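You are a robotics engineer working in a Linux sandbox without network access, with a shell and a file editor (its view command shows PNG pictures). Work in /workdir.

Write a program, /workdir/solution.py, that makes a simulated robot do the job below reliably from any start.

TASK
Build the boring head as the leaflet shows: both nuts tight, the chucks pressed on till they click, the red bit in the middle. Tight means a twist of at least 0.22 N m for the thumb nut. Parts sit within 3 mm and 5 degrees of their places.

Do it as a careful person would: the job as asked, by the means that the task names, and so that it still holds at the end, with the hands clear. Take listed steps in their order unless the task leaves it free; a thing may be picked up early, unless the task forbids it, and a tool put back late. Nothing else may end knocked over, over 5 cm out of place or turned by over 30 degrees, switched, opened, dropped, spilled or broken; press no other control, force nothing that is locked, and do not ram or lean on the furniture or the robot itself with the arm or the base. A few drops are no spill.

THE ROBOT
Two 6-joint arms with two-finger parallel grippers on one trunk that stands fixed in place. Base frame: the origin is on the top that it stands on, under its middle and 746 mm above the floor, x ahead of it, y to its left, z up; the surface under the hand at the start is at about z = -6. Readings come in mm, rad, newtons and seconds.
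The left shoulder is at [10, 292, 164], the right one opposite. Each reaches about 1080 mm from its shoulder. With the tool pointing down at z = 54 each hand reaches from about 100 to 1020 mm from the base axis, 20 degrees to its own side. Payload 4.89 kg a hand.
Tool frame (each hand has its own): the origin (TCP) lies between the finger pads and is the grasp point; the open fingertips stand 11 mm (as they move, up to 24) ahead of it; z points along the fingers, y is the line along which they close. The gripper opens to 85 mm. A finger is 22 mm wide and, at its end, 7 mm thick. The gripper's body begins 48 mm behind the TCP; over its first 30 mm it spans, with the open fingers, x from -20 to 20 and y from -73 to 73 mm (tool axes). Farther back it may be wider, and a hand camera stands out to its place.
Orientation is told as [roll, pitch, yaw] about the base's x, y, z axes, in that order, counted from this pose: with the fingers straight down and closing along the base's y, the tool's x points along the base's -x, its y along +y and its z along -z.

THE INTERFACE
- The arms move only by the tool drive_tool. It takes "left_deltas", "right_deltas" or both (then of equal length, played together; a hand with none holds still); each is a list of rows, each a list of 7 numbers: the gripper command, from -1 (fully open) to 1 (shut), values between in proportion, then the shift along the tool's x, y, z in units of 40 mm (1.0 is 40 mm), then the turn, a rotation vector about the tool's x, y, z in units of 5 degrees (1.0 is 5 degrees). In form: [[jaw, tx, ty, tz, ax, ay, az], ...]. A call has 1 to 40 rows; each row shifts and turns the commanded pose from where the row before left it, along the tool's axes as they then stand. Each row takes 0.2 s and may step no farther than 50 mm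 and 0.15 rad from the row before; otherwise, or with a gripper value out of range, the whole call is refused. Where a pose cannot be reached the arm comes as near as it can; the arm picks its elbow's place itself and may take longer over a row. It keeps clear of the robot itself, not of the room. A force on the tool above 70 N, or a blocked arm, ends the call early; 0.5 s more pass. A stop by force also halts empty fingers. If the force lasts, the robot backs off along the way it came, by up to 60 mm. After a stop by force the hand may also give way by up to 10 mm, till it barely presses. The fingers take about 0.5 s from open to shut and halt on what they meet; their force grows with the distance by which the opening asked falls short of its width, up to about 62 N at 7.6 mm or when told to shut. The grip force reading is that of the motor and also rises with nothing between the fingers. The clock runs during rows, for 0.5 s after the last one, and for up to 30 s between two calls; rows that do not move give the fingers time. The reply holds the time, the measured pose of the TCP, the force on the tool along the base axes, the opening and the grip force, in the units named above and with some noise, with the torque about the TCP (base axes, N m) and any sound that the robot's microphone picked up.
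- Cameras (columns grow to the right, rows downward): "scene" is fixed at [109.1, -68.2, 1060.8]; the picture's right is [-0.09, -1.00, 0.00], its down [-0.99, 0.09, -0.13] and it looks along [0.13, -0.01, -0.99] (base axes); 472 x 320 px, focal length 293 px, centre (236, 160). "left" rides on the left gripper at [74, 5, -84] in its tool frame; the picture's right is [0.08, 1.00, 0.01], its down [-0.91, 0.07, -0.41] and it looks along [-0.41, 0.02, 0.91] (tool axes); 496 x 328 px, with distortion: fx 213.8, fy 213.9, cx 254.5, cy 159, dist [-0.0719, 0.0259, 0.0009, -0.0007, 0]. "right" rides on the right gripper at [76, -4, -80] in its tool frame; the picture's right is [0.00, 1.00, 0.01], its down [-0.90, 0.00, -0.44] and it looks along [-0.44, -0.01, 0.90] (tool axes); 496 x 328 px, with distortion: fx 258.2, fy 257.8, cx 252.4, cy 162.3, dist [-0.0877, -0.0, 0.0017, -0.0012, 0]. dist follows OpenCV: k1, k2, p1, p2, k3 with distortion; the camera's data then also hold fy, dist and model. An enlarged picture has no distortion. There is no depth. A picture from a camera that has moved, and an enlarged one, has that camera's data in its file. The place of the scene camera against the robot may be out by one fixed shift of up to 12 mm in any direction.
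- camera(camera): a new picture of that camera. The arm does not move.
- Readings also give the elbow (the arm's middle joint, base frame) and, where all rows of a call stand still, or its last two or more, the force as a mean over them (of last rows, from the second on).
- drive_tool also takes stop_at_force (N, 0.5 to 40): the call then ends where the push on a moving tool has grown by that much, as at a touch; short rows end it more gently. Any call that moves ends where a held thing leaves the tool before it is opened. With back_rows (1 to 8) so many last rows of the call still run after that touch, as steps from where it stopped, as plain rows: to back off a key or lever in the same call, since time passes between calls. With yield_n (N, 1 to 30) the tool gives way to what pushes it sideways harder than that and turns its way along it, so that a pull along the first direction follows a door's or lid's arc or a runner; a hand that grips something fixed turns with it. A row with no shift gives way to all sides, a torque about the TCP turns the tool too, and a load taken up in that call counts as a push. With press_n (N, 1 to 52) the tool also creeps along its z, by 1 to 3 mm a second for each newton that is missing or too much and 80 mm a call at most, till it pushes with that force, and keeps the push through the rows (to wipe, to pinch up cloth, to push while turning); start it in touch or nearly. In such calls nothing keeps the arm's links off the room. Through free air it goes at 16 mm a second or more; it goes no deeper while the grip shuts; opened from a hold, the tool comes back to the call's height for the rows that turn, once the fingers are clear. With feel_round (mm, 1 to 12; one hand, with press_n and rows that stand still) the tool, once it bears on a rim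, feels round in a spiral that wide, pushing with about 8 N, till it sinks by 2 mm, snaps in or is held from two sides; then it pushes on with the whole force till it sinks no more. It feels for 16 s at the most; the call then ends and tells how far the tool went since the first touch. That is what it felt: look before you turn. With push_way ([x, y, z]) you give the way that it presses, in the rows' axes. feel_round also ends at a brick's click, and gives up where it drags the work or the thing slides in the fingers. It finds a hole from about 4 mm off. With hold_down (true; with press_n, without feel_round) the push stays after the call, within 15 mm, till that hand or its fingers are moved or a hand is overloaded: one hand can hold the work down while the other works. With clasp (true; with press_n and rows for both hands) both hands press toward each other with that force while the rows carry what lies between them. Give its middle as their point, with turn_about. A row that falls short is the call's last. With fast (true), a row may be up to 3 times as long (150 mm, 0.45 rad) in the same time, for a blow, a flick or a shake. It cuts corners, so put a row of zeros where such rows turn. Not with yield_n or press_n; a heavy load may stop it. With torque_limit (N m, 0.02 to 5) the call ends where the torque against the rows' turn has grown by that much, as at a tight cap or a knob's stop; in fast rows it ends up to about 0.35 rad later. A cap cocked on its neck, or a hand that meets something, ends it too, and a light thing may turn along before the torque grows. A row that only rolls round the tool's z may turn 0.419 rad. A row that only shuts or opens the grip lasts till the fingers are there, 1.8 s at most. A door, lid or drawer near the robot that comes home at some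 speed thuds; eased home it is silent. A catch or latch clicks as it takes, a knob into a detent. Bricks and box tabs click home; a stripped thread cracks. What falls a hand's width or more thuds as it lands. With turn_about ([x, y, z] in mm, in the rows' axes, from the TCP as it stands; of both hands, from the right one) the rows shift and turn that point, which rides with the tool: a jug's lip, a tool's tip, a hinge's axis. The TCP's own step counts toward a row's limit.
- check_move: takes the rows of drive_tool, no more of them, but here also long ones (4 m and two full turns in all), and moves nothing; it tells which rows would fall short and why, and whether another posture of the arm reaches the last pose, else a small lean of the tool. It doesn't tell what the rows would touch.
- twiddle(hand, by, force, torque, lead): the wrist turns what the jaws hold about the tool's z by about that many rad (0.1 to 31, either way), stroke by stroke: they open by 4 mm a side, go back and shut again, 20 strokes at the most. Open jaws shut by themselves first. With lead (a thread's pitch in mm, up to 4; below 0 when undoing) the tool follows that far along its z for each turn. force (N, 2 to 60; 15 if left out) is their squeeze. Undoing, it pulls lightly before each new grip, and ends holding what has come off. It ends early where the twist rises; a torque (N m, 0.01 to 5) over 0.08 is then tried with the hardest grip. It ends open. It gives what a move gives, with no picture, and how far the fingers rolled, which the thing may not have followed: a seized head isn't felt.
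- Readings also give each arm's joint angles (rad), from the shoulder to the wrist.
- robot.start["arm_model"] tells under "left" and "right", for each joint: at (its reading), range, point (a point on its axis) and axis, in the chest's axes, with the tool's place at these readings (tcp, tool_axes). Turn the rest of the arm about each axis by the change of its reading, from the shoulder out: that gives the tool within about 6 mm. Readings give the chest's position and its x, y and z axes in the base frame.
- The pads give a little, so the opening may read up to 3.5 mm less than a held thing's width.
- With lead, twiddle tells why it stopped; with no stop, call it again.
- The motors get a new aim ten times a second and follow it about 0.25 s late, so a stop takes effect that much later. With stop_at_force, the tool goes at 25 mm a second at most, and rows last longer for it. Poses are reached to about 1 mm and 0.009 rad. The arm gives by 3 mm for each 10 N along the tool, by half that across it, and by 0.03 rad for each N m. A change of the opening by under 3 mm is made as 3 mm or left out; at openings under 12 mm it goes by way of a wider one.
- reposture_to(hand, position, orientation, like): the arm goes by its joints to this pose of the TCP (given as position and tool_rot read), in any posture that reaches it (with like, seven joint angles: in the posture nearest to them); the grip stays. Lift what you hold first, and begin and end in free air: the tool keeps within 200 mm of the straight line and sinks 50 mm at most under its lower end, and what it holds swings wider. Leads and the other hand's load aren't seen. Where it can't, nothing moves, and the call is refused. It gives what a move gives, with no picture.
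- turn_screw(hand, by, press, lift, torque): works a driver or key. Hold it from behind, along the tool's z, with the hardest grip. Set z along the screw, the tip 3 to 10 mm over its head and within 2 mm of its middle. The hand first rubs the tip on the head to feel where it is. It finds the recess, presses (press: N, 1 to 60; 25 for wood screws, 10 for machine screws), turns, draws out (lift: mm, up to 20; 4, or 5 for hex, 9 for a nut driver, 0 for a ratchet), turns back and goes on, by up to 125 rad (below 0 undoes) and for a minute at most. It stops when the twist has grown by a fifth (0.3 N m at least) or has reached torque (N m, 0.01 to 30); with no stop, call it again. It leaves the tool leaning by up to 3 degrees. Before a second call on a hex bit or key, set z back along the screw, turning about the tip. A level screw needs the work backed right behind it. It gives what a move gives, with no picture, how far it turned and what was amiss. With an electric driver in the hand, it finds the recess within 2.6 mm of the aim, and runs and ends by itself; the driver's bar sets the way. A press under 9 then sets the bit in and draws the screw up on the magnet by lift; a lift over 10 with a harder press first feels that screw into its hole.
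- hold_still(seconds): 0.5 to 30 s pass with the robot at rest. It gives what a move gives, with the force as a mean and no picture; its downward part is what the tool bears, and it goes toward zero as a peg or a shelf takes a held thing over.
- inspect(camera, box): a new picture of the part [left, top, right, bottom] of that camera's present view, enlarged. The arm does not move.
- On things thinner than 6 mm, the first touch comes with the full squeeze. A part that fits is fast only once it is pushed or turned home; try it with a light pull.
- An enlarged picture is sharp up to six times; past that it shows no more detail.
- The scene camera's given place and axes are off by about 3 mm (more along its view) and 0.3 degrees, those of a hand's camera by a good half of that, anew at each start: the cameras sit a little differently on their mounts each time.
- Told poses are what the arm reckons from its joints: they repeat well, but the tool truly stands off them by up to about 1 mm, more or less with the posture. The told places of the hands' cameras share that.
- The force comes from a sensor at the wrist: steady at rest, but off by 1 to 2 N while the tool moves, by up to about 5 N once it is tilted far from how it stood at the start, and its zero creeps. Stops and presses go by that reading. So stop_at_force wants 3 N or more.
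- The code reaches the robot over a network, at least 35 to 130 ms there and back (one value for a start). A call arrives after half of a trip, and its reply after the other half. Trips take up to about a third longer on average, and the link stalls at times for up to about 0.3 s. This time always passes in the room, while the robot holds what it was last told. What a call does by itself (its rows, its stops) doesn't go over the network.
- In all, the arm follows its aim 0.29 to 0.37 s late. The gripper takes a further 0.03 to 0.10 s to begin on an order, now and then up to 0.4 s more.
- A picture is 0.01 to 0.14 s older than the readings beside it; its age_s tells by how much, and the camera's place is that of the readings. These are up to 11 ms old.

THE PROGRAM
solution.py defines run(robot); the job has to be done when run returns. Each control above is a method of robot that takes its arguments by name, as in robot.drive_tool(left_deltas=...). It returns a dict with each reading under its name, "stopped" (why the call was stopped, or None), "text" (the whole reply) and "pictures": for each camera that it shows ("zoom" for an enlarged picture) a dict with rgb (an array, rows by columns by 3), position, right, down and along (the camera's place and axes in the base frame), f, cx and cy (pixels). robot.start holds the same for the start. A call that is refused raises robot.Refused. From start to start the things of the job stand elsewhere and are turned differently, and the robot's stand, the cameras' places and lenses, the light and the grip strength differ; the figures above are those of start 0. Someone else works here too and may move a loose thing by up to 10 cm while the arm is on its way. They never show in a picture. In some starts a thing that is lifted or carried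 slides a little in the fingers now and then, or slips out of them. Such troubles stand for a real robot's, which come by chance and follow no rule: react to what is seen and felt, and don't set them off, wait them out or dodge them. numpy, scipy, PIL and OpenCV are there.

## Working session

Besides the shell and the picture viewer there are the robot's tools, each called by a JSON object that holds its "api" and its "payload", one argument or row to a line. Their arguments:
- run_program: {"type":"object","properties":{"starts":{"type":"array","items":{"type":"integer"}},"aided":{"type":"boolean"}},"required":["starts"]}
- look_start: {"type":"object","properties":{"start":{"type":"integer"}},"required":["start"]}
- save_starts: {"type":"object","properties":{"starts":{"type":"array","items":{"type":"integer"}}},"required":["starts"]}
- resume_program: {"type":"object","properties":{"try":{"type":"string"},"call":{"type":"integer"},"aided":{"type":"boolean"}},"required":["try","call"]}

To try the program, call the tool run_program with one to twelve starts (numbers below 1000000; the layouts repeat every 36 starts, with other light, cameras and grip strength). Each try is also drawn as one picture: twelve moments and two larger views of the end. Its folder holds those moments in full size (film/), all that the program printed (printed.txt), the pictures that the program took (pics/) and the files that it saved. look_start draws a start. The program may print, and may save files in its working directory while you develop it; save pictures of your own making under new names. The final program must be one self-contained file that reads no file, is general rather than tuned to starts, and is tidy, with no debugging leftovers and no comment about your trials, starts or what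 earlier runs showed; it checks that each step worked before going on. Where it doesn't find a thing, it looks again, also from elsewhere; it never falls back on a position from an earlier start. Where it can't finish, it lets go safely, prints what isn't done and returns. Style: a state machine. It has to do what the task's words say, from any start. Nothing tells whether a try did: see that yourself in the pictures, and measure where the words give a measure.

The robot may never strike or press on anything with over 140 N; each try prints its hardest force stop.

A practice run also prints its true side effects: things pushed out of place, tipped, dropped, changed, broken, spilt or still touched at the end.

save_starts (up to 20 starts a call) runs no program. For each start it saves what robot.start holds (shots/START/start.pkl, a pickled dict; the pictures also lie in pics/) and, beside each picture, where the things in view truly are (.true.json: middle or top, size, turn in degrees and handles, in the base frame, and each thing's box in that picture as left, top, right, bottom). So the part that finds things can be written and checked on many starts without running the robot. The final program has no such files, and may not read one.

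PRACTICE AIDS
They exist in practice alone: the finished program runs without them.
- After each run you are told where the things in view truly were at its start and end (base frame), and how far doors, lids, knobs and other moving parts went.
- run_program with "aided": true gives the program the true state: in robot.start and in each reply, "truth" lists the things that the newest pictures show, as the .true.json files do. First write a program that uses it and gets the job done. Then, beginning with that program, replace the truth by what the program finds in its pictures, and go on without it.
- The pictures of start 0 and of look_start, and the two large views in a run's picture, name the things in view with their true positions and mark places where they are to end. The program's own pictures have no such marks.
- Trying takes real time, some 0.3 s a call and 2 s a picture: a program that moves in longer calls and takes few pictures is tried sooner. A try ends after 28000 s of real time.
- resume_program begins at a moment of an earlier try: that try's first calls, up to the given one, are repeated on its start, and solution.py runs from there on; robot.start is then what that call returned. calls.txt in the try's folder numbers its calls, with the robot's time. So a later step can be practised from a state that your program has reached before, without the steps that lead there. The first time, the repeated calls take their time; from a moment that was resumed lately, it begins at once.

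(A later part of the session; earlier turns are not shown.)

```bash
cd /workdir; cat src/30_vision.py src/35_scene.py
```

```text
# ---------------------------------------------------------------- seeing

FAINT_EDGE = 0.2
MOUNT_SLACK = (2.0, 2.0, 0.5, 0.004, 0.004, 0.004)


def slack(shift=(8, 8, 1), twist=(0, 0, 10), scale=0.0):
    """How far a fit may be expected to shift (mm), turn (degrees) and scale a thing."""
    return np.r_[shift, np.array(twist) * DEG, scale]


def sample(image, pixels, mode=cv2.INTER_LINEAR):
    """The image's values at a two-dimensional array of pixels."""
    return cv2.remap(image, np.clip(pixels, -9, 9999).astype(np.float32), None, mode)


def camera_pose(picture):
    return Pose(picture["position"], np.c_[picture["right"], picture["down"], picture["along"]])


class View:
    """An enlarged picture of a hand camera; blockers are the robot's parts as they then stood."""

    def __init__(self, picture, arm, blockers):
        self.arm, self.tool_axes, self.blockers = arm, arm.pose.R, blockers
        self.told = camera_pose(picture)
        self.f, self.centre = picture["f"], np.array([picture["cx"], picture["cy"]]) - 0.5
        self.rgb = np.asarray(picture["rgb"], np.uint8)
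        self.size = np.array(self.rgb.shape[1::-1])

    @property
    def camera(self):
        shift, twist = self.arm.mount.reshape(2, 3) @ self.tool_axes.T
        return Pose(self.told.p + shift + self.arm.offset, turn(twist) @ self.told.R)

    def project(self, points):
        local = self.camera.into(points)
        return local[..., :2] / np.maximum(local[..., 2:], 1) * self.f + self.centre

    def pixels_per_mm(self, point):
        return self.f / max(self.camera.into(point)[2], 30)

    def shows(self, points, bodies=()):
        """Which points lie in the picture with nothing known before them."""
        pixels, eye = self.project(points), self.camera.p
        shown = np.all((pixels > 2) & (pixels < self.size - 3), axis=1)
        for body, grow in [(b, -0.25) for b in bodies] + [(b, 0.7) for b in self.blockers]:
            if shown.any():
                shown[shown] = ~body.hides(points[shown], eye, grow)
        return shown

    @lru_cache(24)
    def edge_map(self, coarseness):
        """Per pixel, the contrast's direction as a doubled angle, and its strength."""
        blur = 0.8 * 1.5 ** coarseness
        image = cv2.GaussianBlur(np.sqrt(self.rgb.astype(np.float32) + 10), (0, 0), blur)
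        gy, gx = np.gradient(image * float(np.hypot(blur, 1)), axis=(0, 1))
        xx, xy, yy = (m @ np.ones(3, np.float32) for m in (gx * gx, gx * gy, gy * gy))
        return np.dstack([xx - yy, 2 * xy, xx + yy])

    @lru_cache(32)
    def paint_map(self, paint):
        """Per pixel, how well its colour, taken against that of the light table top, suits the paint."""
        if paint == "edgy":
            return ramp(np.sqrt(self.edge_map(0)[..., 2]), FAINT_EDGE, 3 * FAINT_EDGE)
        tone = np.log(cv2.GaussianBlur(self.rgb.astype(np.float32) + 10, (0, 0), 0.8))
        some = tone[::4, ::4].reshape(-1, 3)
        r, g, b = np.moveaxis(tone - np.median(some[some.min(1) >= np.percentile(some.min(1), 70)], axis=0), 2, 0)
        red, yellow, dim = r - g, g - b, -(r + g + b) / 3
        return {"red": ramp(red - 0.6 * np.maximum(yellow, 0), 0.06, 0.3),
                "yellow": ramp(yellow - np.maximum(red - 0.3, 0), 0.1, 0.6),
                "wood": ramp(red + yellow, 0.12, 0.35),
                "bluish": ramp(-red - yellow, 0.02, 0.1) * ramp(dim, 1.0, 0.7),
                "dark": ramp(dim - red - yellow, 0.2, 0.8)}[paint]

    def outline(self, thing, others=()):
        """The points of a thing's edges that should show, and the edges' normals in the picture."""
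        eye = thing.into(self.camera.p)
        rows = np.vstack([solid.outline(eye) for solid in thing.solids])
        rows = rows[np.abs((unit(rows[:, :3] - eye) * rows[:, 3:]).sum(1)) < 0.985]
        rows = rows[self.shows(thing.out(rows[:, :3]), [thing, *others])]
        points = thing.out(rows[:, :3])
        along = unit(self.project(thing.out(rows[:, :3] + 0.01 * rows[:, 3:])) - self.project(points))
        return points, np.c_[-along[:, 1], along[:, 0]]

    def contrast(self, pixels, normals, blur):
        """For a row of pixels per normal: the contrast along it, and how much that is like an edge."""
        coarseness = round(np.log(max(blur / 0.8, 1)) / np.log(1.5))
        a, b, whole = np.moveaxis(sample(self.edge_map(coarseness), pixels, cv2.INTER_CUBIC), -1, 0)
        nx, ny = normals.T[..., None]
        along = (nx * nx - ny * ny) * a + 2 * nx * ny * b
        return np.sqrt(np.maximum(along, 0)), np.clip(along / (np.abs(whole) + FAINT_EDGE ** 2), -1, 1)

    def edges_near(self, points, normals, reach):
        """Along each normal: how many pixels away edges lie, and how clear they are."""
        step = max(0.5, reach / 16)
        ticks = np.arange(-17, 18) * step
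        pixels = self.project(points)[:, None] + ticks[:, None] * normals[:, None]
        contrast, clear = self.contrast(pixels, normals, step)
        before, here, after = contrast[:, :-2], contrast[:, 1:-1], contrast[:, 2:]
        peak = (here > before) & (here >= after)
        offsets = ticks[1:-1] + peak * step * (before - after) / np.minimum(2 * (before - 2 * here + after), -1e-6)
        return offsets, peak * np.maximum(clear[:, 1:-1], 0)

    def leverage(self, thing, points, normals, axes):
        """How the edges move in the picture with the thing's pose and scale and with the camera's mount."""
        camera = self.camera
        local = camera.into(points)
        slope = np.c_[normals, -(normals * local[:, :2]).sum(1) / local[:, 2]] * (self.f / local[:, 2:]) @ camera.R.T
        lever = points - thing.middle
        return np.c_[slope @ axes, np.cross(lever, slope) @ axes, (slope * (points - thing.pose.p)).sum(1),
                     -slope @ self.tool_axes, np.cross(slope, points - camera.p) @ self.tool_axes]


def views_of(body, views):
    """The views in whose frame some of the body may lie."""
    return [v for v in views if np.all(np.abs(v.project(body.middle) - v.size / 2)
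                                       < v.size / 2 + 0.8 * body.radius * v.pixels_per_mm(body.middle))]


def fit(thing, views, freedom, reaches, others=(), axes=np.eye(3), arm=None):
    """Moves a thing till its edges lie on those of the pictures, looking as far as each reach in turn.

    With an arm given, the mount of that arm's camera is corrected as well.
    """
    freedom = np.r_[freedom, MOUNT_SLACK if arm else np.zeros(6)]
    moved, views = np.zeros(13), views_of(thing, views)
    for reach in reaches:
        terms = []
        for view in views:
            points, normals = view.outline(thing, others)
            if len(points):
                zoom, each = view.pixels_per_mm(thing.middle), np.ones(len(points))
                terms.append((view.leverage(thing, points, normals, axes) * freedom,
                              *view.edges_near(points, normals, reach * zoom), zoom * each))
        if not terms:
            break
        leverage, offsets, clear, zoom = (np.concatenate(column) for column in zip(*terms))
        step = np.zeros(13)
        for spread in np.geomspace(reach / 2, reach / 6, 10):
            miss = (offsets - (leverage @ step)[:, None]) / np.maximum(spread * zoom, 0.8)[:, None]
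            weights = clear * np.exp(-0.5 * miss ** 2)
            total = weights.sum(1) + 1e-9
            trust = total / (total + 0.3) / ((0.8 * zoom) ** 2 + 2)
            step = np.linalg.solve(leverage.T @ (leverage * trust[:, None]) + np.eye(13),
                                   leverage.T @ (trust * (weights * offsets).sum(1) / total) - moved)
        moved += step
        step *= freedom
        twist, middle = turn(axes @ step[3:6]), thing.middle
        thing.pose = Pose(middle + axes @ step[:3] + twist @ (thing.pose.p - middle), twist @ thing.pose.R)
        thing.scale *= 1 + step[6]
        if arm:
            arm.mount = arm.mount + step[7:]
    thing.score = likeness(thing, views, others)
    return thing


def views_of_paint(thing, views):
    """The views that look at the thing from a side on which it is painted."""
    least, most = thing.kind.slants
    return [v for v in views if np.cos(most) <= unit(v.camera.p - thing.middle) @ thing.pose.z <= np.cos(least)]


def painted(thing, views, others=()):
    """How well the pictures show the thing's paint at its mark, from 0 to 1; middling where none of them can."""
    mark, views = thing.out(thing.kind.mark), views_of_paint(thing, views)
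    values = [value for v in views
              for value in sample(v.paint_map(thing.kind.paint), v.project(mark)[None])[0][v.shows(mark, others)]]
    return float(np.mean(values)) if values else 0.0 if views else 0.36


def balance(normals, weights):
    """The weight of some edges, which counts in full only if they run in all directions alike."""
    return 2 * np.sqrt(abs(np.linalg.det(normals.T * weights @ normals)))


def likeness(thing, views, others=()):
    """The share of a thing's edges that the pictures show in place, lowered where its colour is missing."""
    found, expected, count = 0.0, 1e-6, 0
    for view in views:
        points, normals = view.outline(thing, others)
        if len(points):
            offsets, clear = view.edges_near(points, normals, 0)
            tolerance = np.hypot(0.45 * view.pixels_per_mm(thing.middle), 1.0)
            found += balance(normals, (clear * np.exp(-0.5 * (offsets / tolerance) ** 2)).max(1))
            expected += balance(normals, 1)
            count += len(points)
    enough = max(count + 10, 0.2 * sum(len(solid.creases()) for solid in thing.solids))
    return found / expected * count / enough * (0.5 + 0.5 * ramp(painted(thing, views, others), 0.05, 0.4))


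def best_first(things):
    return sorted(things, key=lambda thing: -thing.score)


def sweep(things, views, reach):
    """Shifts each of some guesses at one place over the table to where its edges suit the pictures best."""
    ticks = np.linspace(-reach, reach, 15)
    shifts = np.array(list(product(ticks, ticks, [0])))
    for thing in things:
        edges, paint, count = np.zeros(len(shifts)), np.zeros(len(shifts)), 15
        mark = thing.out(thing.kind.mark)
        for view in views:
            points, normals = (rows[::2] for rows in view.outline(thing))
            if len(points):
                moves = view.project(mark.mean(0) + shifts) - view.project(mark.mean(0))
                blur = reach / 14 * view.pixels_per_mm(mark[0])
                edges += view.contrast(view.project(points)[:, None] + moves, normals, blur)[1].sum(0)
                colours = sample(view.paint_map(thing.kind.paint), view.project(mark)[:, None] + moves)
                paint += colours.mean(0) * len(points)
                count += len(points)
        scores = (edges + 0.3 * paint) / count
        thing.pose, thing.score = thing.pose.shifted(shifts[scores.argmax()]), scores.max()
    return best_first(things)


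class Chart:
    """The views laid out over the table top and over the large things that stand on it."""

    CELL = 3.0
    GRID = np.stack(np.meshgrid(np.arange(-120, 720, CELL), np.arange(-780, 690, CELL), [0.0]), -1)[:, :, 0]

    def __init__(self, views, scene):
        self.views, self.points = views, self.GRID.copy()
        flat = self.points.reshape(-1, 3)
        flat[:, 2] = scene.ground(flat)
        self.shown = [v.shows(flat + 12 * Z, scene.large).reshape(scene.top.shape) & scene.top for v in views]

    def paint(self, paint, height=0.0):
        total = np.zeros(self.points.shape[:2], np.float32)
        for view, shown in zip(self.views, self.shown):
            total += sample(view.paint_map(paint), view.project(self.points + height * Z)) * shown
        return total / np.maximum(sum(self.shown), 1)

    def patches(self, kind, scale):
        """Places and headings at which the kind's paint stands out, the clearest first."""
        mark = scale * kind.mark @ attitude(0, kind.rests[0]).T
        paint, height = self.paint(kind.paint, mark[:, 2].mean()), mark[:, 2].mean()
        mark = (mark - mark.mean(0))[:, :2] / self.CELL
        size = int(norm(mark, axis=1).max() + kind.spread / self.CELL + 5)
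        cells = np.stack(np.meshgrid(*2 * [np.arange(-size, size + 1)]), -1)
        best, turned = np.zeros((2, *paint.shape))
        for yaw in np.arange(0, 180, 4 if kind.large else 45) * DEG:
            beyond = norm((cells @ turn(Z, yaw)[:2, :2])[:, :, None] - mark, axis=3).min(2) - kind.spread / self.CELL
            inside, around = ramp(beyond, 0.5, -0.5), ramp(beyond, 0, 1) * ramp(beyond, 4, 3)
            response = cv2.filter2D(paint, -1, inside / inside.sum() - around / around.sum())
            best, turned = np.maximum(best, response), np.where(response > best, yaw, turned)
        while best.max() > 0.05:
            row, column = np.unravel_index(best.argmax(), best.shape)
            yield self.points[row, column] + height * Z, turned[row, column]
            cv2.circle(best, (int(column), int(row)), min(size - 3, 12), 0, -1)


# ---------------------------------------------------------------- what is where

FAINT, LIKELY, PROMISING, SURE = 0.28, 0.4, 0.47, 0.54

# The room around the housing, which is bolted to the middle of the bench; x points away from the robot.
WORK_AREA = box(760, 1230, -50, 50, 20)
SIDE_WALL = box(3000, 200, -700, 1500, 0, -720)
LEAFLET_ROOM, UNKNOWN_ROOM = box(400, 900, 0, 290, 420), box(1200, 1400, 0, 290)


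class Scene:
    """All that is known of the table and the things on it, and the seats that are still to be filled."""

    def __init__(self):
        self.table, self.scale, self.todo = -6.0, 1.0, list(SEATS)
        self.things, self.seated, self.doubted = [], [], []
        self.place_bench(Pose([280, 90, 0]))

    def place_bench(self, pose):
        """Lays out the area to be searched: around the housing, and till that is found, ahead of the robot."""
        cells, shape = Chart.GRID.reshape(-1, 3), Chart.GRID.shape[:2]
        free = np.all([body.distance(cells) > 4 for body in TRUNK], axis=0)
        self.bench, self.top = pose, (free & (Body(pose, [WORK_AREA]).distance(cells) < 0)).reshape(shape)
        self.unseen = self.top.copy()

    @property
    def fixtures(self):
        """The wall, and the leaflet with its props or else all the room in which it may stand."""
        props = [Body(t.pose, [box(300, 420, -130, 2, -150)], t.scale) for t in self.of(LEAFLET)]
        doubt = Body(self.bench, [LEAFLET_ROOM if self.of(HOUSING) else UNKNOWN_ROOM])
        return [Body(self.bench, [SIDE_WALL])] + (props or [doubt])

    @property
    def large(self):
        return [t for t in self.things if t.kind.large]

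    def of(self, kind):
        return [t for t in self.things if t.kind is kind]

    def loose(self, *kinds):
        return [t for t in self.things if t.kind in kinds and t not in self.seated]

    def besides(self, thing):
        return [t for t in self.things if t is not thing]

    def ground(self, points):
        """The height of the level face on which a thing would lie at each point."""
        heights = np.full(len(points), self.table)
        for thing in self.large:
            local = thing.into(points)
            for solid in thing.filled:
                if solid.form == "box" and thing.pose.tilt < 0.1:
                    over = np.all(np.abs(local - solid.middle)[:, :2] < solid.half[:2], axis=1)
                    heights[over] = np.maximum(heights[over], thing.out(Z * solid.z1)[2])
        return heights

    def guesses(self, kind, point, yaw):
        """The ways in which a thing of the kind may lie with its mark near the point."""
        if kind.large:
            yaws = [yaw + a + b for a in np.arange(0, kind.period, np.pi) for b in (-0.06, 0, 0.06)]
            rolls = np.arange(4 if kind is COVER else 1) * np.pi / 2
            levels, turns = [self.table], [attitude(a, kind.rests[0]) @ turn(X, roll) for a in yaws for roll in rolls]
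        else:
            levels = np.unique(self.ground(point + np.vstack([circle(4), circle(9), circle(14)])))
            turns = [attitude(a * DEG, tilt) @ turn(Z, spin) for tilt in kind.rests
                     for a in range(0, 360, 12 if tilt else 360)
                     for spin in np.unique(np.arange(0, 1, 0.5 if tilt else 0.25) * kind.period)]
        for level, axes, scale in product(levels, turns, (0.94, 1, 1.06) if kind is LEAFLET else [self.scale]):
            yield Thing(kind, Pose(R=axes), scale).resting(np.r_[point[:2], level])

    def identify(self, kind, point, yaw, views):
        """The best reading, if any, of what lies near the point as a thing of the kind."""
        guesses = list(self.guesses(kind, point, yaw))
        views = views_of(guesses[0], views)
        if not kind.large:
            around = point + circle(15)
            views = sorted(views, key=lambda v: -v.shows(around, self.large).sum() * v.pixels_per_mm(point))[:3]
        reach, reaches = (24, (14, 8, 5, 3)) if kind.large else (10, (4, 3, 2))
        freedom = {HOUSING: slack((8, 8, 4), scale=0.05), LEAFLET: slack(scale=0.04)}.get(kind, slack())
        ranked = [t for t in sweep(guesses, views, reach) if self.is_credible(t, views)]
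        firsts = list({(round(t.pose.tilt, 1), t.pose.z @ ranked[0].pose.z < -0.5): t for t in ranked[::-1]}.values())
        readings = [fit(t, views, freedom, reaches, self.large) for t in dict.fromkeys(ranked[:3] + firsts)]
        return best_first(t for t in readings if self.is_credible(t, views))[:1]

    def is_credible(self, thing, views):
        """A part must show its paint if it lies; a small one must be propped if it leans, and be sunk into nothing."""
        if thing.kind is COVER and thing.pose.tilt > 45 * DEG:
            return painted(Thing(COVER_BODY, thing.pose, thing.scale), views) > 0.4
        if thing.kind.large:
            return True
        buried = thing.middle[2] < self.ground(thing.middle[None])[0] - 2.5
        if buried or abs(thing.pose.z[2]) < 0.5 and not views_of_paint(thing, views):
            return False
        gaps = np.array([body.distance(thing.surface(5)) for body in TRUNK + self.large])
        return np.mean(gaps < -2.5, axis=1).max() < 0.12 and (stable(thing.kind, thing.pose.tilt) or gaps.min() < 4)

    def spot(self, kind, chart, tries, look=None):
        """Readings of the clearest patches with the kind's look, or another's, that no known thing accounts for."""
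        known = [t for t in self.things if t.score > SURE and t.kind.large == kind.large]
        fresh = ((point, yaw) for point, yaw in chart.patches(look or kind, self.scale)
                 if not any(t.distance(point[None])[0] < 3 for t in known)
                 and (kind is not LEAFLET or Body(self.bench, [LEAFLET_ROOM]).distance(point[None])[0] < 0))
        return [thing for point, yaw in islice(fresh, tries)
                for thing in self.identify(kind, point, yaw, chart.views)]

    def bits_in(self, rack, views):
        """Readings of a red and of a black bit in each of the rack's holes."""
        bits = [Thing(kind, Pose(rack.out([x, 0, RACK_HOLE_FLOOR])), self.scale) for x in BITS_AT for kind in BITS]
        return [fit(bit, views, slack((2, 2, 0.3)), (3, 2), self.large) for bit in bits]

    def admit(self, readings):
        """Takes up the readings that are likely, have not been found wanting and do not clash with better ones."""
        for thing in best_first(t for t in readings if t.score > LIKELY):
            if any(same(thing, t) for t in self.doubted):
                continue
            rivals = [t for t in self.things if clash(thing, t) and not (thing.kind in BITS and t.kind is RACK)]
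            alike = best_first(t for t in self.of(thing.kind) if t not in rivals)
            rivals += alike[self.count(thing.kind) - 1:]
            if all(t.score < thing.score and t.kind.large <= thing.kind.large for t in rivals):
                self.things = [t for t in self.things if t not in rivals] + [thing]
                self.doubted = [t for t in self.doubted if t not in rivals]

    def doubt(self, part):
        """Keeps a part only for want of a better one, or not at all if it is unlikely."""
        part.score = min(part.score, SURE)
        self.doubted.append(part)
        if part.score <= LIKELY:
            self.things = self.besides(part)

    def count(self, kind):
        """How many things of the kind there are in all."""
        if kind.large:
            return 2 - len(self.of(RACK)) if kind is BOARD else 1
        return sum(item.kind is kind for item in self.todo + self.seated)

    def lacks(self, kind):
        return sum(t.score > SURE for t in self.of(kind)) < self.count(kind)

    def find_housing(self, views):
        """Finds the housing, and by it the table's height and the size of all things."""
        readings = self.spot(HOUSING, Chart(views, self), 5)
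        for reading, scale in product(best_first(readings)[:2], (0.93, 0.98, 1.02, 1.07)):
            self.admit([fit(Thing(HOUSING, reading.pose, scale), views, slack((8, 8, 4), scale=0.03), (5, 3, 2))])
        for housing in self.of(HOUSING):
            self.table, self.scale = housing.pose.p[2], housing.scale
            self.place_bench(Pose(housing.pose.p, attitude(wrap(housing.pose.yaw - np.pi / 2, np.pi))))

    def find_large(self, views):
        for kind, tries, look in ((LEAFLET, 4, None), (BOARD, 4, None), (COVER, 10, None), (COVER, 3, COVER_BODY)):
            if self.lacks(kind):
                self.admit(self.spot(kind, Chart(views, self), tries, look))

    def find_rack(self, views):
        """Takes that board for the rack, and that way round, at whose holes bits are seen."""
        def evidence(rack):
            return np.mean(sorted(bit.score for bit in self.bits_in(rack, views))[-3:])

        racks = [Thing(RACK, t.pose.spun(t.middle, angle), self.scale) for t in self.of(BOARD) for angle in (0, np.pi)]
        rack = max(racks, key=evidence, default=None)
        if rack and evidence(rack) > FAINT:
            rack.score = 1.0
            self.admit([rack])

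    def find_small(self, views, tries, focus=True):
        """Looks for the parts that are missing; what the views show of the cells in focus counts as searched."""
        chart = Chart(views, self)
        seen = np.any(chart.shown, axis=0) & focus | ~self.top
        self.unseen &= cv2.erode(seen.astype(np.uint8), np.ones((9, 9))) == 0
        if self.lacks(RACK):
            self.find_rack(views)
        self.admit([bit for rack in self.of(RACK) for bit in self.bits_in(rack, views)])
        for kinds in (GEARED, [BEARING], [CHUCK, NUT], [WASHER], BITS):
            self.admit([reading for kind in kinds if self.lacks(kind) for reading in self.spot(kind, chart, tries)])

    def find_bearing_on(self, spindle, views):
        """Where the views show a bearing on a spindle's journal, takes the two for one part with one seat."""
        others = self.besides(spindle)
        seen = fit(spindle.at(spindle.pose), views, slack((2, 2, 1)), (4, 3, 2), others)
        wall = fit(Thing(BEARING_WALL, seen.pose, self.scale), views, slack((0.5, 0.5, 1)), (3, 2), others + [seen])
        if seen.score > LIKELY and wall.score > LIKELY:
            mounted = Thing(MOUNTED, spindle.pose, self.scale)
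            mounted.score, self.things = spindle.score, others + [mounted]
            last = [seat for seat in self.todo if seat.kind is BEARING][-1]
            self.todo = [MOUNTED_SEAT._replace(x=seat.x) if seat is last else seat
                         for seat in self.todo if (seat.kind, seat.x) != (SPINDLE, last.x)]

    def cells_near(self, point, radius):
        return self.top & (norm((Chart.GRID - point)[..., :2], axis=2) < radius)

    def blind_spot(self, near):
        """A point amid a part of the table that is still to be searched, near the given one; None if there is none."""
        share = cv2.GaussianBlur(self.unseen.astype(np.float32), (0, 0), 20) * self.unseen
        costs = np.where(share > 0.08, norm(Chart.GRID - near, axis=2) - 250 * share, np.inf)
        return Chart.GRID.reshape(-1, 3)[costs.argmin()] if costs.min() < np.inf else None

    def confirm(self, part, views):
        """Measures a part and its neighbours in close views; it scores 0 unless the last view still shows it."""
        kind, others = part.kind, self.besides(part)
        readings = [fit(part.at(part.pose), views, slack((3, 3, len(views))), (4, 3, 2), others)]
        if not kind.large:
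            readings += self.identify(kind, part.out(kind.mark.mean(0)), 0, views)
        readings = [fit(t, views, slack((2, 2, 0.7)), (1.5,), others) for t in readings]
        best = max(readings, key=lambda t: t.score + 0.02 * (t.pose.tilt < DEG))
        if len(views) > 1:
            askew = fit(best.at(best.pose), views, slack((3, 3, 4), (8, 8, 8)), (4, 3, 2, 1.5), others)
            if askew.score > best.score + 0.04:
                best = askew
        part.score = best.score if likeness(best, views[-1:], others) > FAINT else 0.0
        if part.score <= LIKELY:
            return
        sunk = self.table - best.surface(2)[:, 2].min()
        part.pose = best.pose.shifted(sunk * Z * (sunk > -1.5))
        for other in others:
            if other.kind not in (HOUSING, LEAFLET) and other not in self.seated and gap_between(other, part) < 25:
                self.refine(other, views)

    def refine(self, thing, views):
        freedom = slack((1, 1, 0.3), (0, 0, 30 / thing.radius))
        seen = fit(thing.at(thing.pose), views, freedom, (3, 2), self.besides(thing))
        if seen.score > LIKELY:
            thing.pose = seen.pose


def gap_between(a, b):
    return a.distance(b.surface(8)).min()


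def clash(a, b):
    """Whether two bodies would take up the same room."""
    apart, (small, big) = norm(a.middle - b.middle), sorted((a, b), key=lambda t: t.radius)
    if apart > a.radius + b.radius:
        return False
    return (apart < 9 or np.mean(big.distance(small.surface(5)) < -2.5) > 0.12
            or small.distance(big.surface(5)).min() < -5)


def same(a, b):
    return a.kind is b.kind and norm(a.middle - b.middle) < 6 and angle_between(a.pose.z, b.pose.z) < 15 * DEG
```

```bash
cd /workdir; grep -H -A1 "find_bearing_on spindle" runs/*/printed.txt | cut -c1-170 | grep -v "^--" | head -80; ls runs/033_start126 | head -20
```

```text
runs/024_start18/printed.txt:   fit find_bearing_on spindle 0.64 [461.3   6.6  26.5] t0 y7 moved [ 0.6  0.5 -0.9]
runs/024_start18/printed.txt-   fit find_bearing_on bearing's wall 0.20 [461.    6.4   0.7] t0 y7 moved [-0.2 -0.1  0.4]
runs/024_start18/printed.txt:   fit find_bearing_on spindle 0.67 [238.5 181.6  25.7] t0 y8 moved [ 0.1 -0.8 -0.1]
runs/024_start18/printed.txt-   fit find_bearing_on bearing's wall 0.17 [238.5 181.3   0.6] t0 y8 moved [ 0.  -0.3  1. ]
runs/024_start18/printed.txt:   fit find_bearing_on spindle 0.62 [461.7  96.1  27.4] t0 y13 moved [-0.2  0.1  0.3]
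runs/024_start18/printed.txt-   fit find_bearing_on bearing's wall 0.68 [461.7  96.2   0.5] t0 y13 moved [-0.1  0.1 -0.7]
runs/027_start90/printed.txt:   fit find_bearing_on spindle 0.69 [461.4   6.8  26.7] t0 y7 moved [0.1 0.1 0.4]
runs/027_start90/printed.txt-   fit find_bearing_on bearing's wall 0.27 [461.2   6.8   0.5] t0 y7 moved [-0.2 -0.   0.1]
runs/027_start90/printed.txt:   fit find_bearing_on spindle 0.64 [461.5  96.1  27.6] t0 y13 moved [ 0.2  0.1 -0.1]
runs/027_start90/printed.txt-   fit find_bearing_on bearing's wall 0.48 [461.5  96.2   0.7] t0 y13 moved [ 0.   0.2 -0.7]
runs/028_start82/printed.txt:   fit find_bearing_on spindle 0.73 [123.8  71.3  27.6] t0 y8 moved [ 0.3 -0.5 -0.3]
runs/028_start82/printed.txt-   fit find_bearing_on bearing's wall 0.32 [123.8  71.1   0.4] t0 y8 moved [ 0.  -0.3 -0.8]
runs/028_start82/printed.txt:   fit find_bearing_on spindle 0.61 [186.3 298.3  28. ] t0 y9 moved [-0.2 -0.1 -0.9]
runs/028_start82/printed.txt-   fit find_bearing_on bearing's wall 0.31 [186.2 298.3   1.4] t0 y9 moved [-0.1 -0.  -0.2]
runs/028_start82/printed.txt:   fit find_bearing_on spindle 0.65 [386.5 375.8  27.9] t0 y6 moved [ 0.7 -1.7  1. ]
runs/028_start82/printed.txt-   fit find_bearing_on bearing's wall 0.24 [386.4 375.8   1.5] t0 y6 moved [-0.1  0.   0. ]
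runs/033_start126/printed.txt:   fit find_bearing_on spindle 0.68 [238.8 182.5  25.3] t0 y7 moved [0.8 0.2 0.1]
runs/033_start126/printed.txt-   fit find_bearing_on bearing's wall 0.46 [238.3 182.8  -1.1] t0 y7 moved [-0.5  0.4 -0.2]
runs/033_start129/printed.txt:   fit find_bearing_on spindle 0.71 [179.6 341.4  22.2] t0 y11 moved [-0.1  0.1 -0.2]
runs/033_start129/printed.txt-   fit find_bearing_on bearing's wall 0.33 [179.4 341.6  -0.8] t0 y11 moved [-0.2  0.2  0.5]
runs/033_start129/printed.txt:   fit find_bearing_on spindle 0.71 [174.7 239.7  21.8] t0 y20 moved [ 0.5  0.9 -0.1]
runs/033_start129/printed.txt-   fit find_bearing_on bearing's wall 0.21 [174.2 239.8  -1.3] t0 y20 moved [-0.5  0.   0.5]
runs/033_start129/printed.txt:   fit find_bearing_on spindle 0.72 [459.5 155.   21.9] t0 y15 moved [ 0.3 -0.3 -0.9]
runs/033_start129/printed.txt-   fit find_bearing_on bearing's wall 0.29 [460.3 155.   -2.7] t0 y15 moved [ 0.9  0.  -1. ]
runs/033_start129/printed.txt:   fit find_bearing_on spindle 0.71 [179.7 341.6  22.3] t0 y11 moved [-0.   0.3 -0.1]
runs/033_start129/printed.txt-   fit find_bearing_on bearing's wall 0.33 [179.6 341.8  -0.8] t0 y11 moved [-0.1  0.2  0.5]
runs/033_start129/printed.txt:   fit find_bearing_on spindle 0.71 [174.5 239.6  22. ] t0 y20 moved [0.3 0.8 0.1]
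runs/033_start129/printed.txt-   fit find_bearing_on bearing's wall 0.25 [174.4 239.6  -1.3] t0 y20 moved [-0.1 -0.   0.2]
runs/033_start129/printed.txt:   fit find_bearing_on spindle 0.73 [459.5 155.4  21.8] t0 y15 moved [ 0.3  0.1 -0.9]
runs/033_start129/printed.txt-   fit find_bearing_on bearing's wall 0.30 [460.1 155.3  -2.5] t0 y15 moved [ 0.6 -0.1 -0.7]
runs/033_start129/printed.txt:   fit find_bearing_on spindle 0.72 [179.7 341.6  22.2] t0 y12 moved [ 0.   0.3 -0.2]
runs/033_start129/printed.txt-   fit find_bearing_on bearing's wall 0.28 [179.9 341.8  -0.8] t0 y12 moved [0.2 0.3 0.5]
runs/033_start129/printed.txt:   fit find_bearing_on spindle 0.71 [174.6 239.7  22. ] t0 y20 moved [0.4 0.8 0.1]
runs/033_start129/printed.txt-   fit find_bearing_on bearing's wall 0.18 [174.6 239.7  -1.4] t0 y20 moved [-0.   0.   0.2]
runs/033_start129/printed.txt:   fit find_bearing_on spindle 0.72 [459.3 155.7  21.6] t0 y15 moved [ 0.1  0.4 -1.2]
runs/033_start129/printed.txt-   fit find_bearing_on bearing's wall 0.29 [459.8 155.6  -3.3] t0 y15 moved [ 0.5 -0.1 -1.2]
calls.txt
film
film.png
log.pkl
pics
printed.txt
scenes.pkl
solution.py
```

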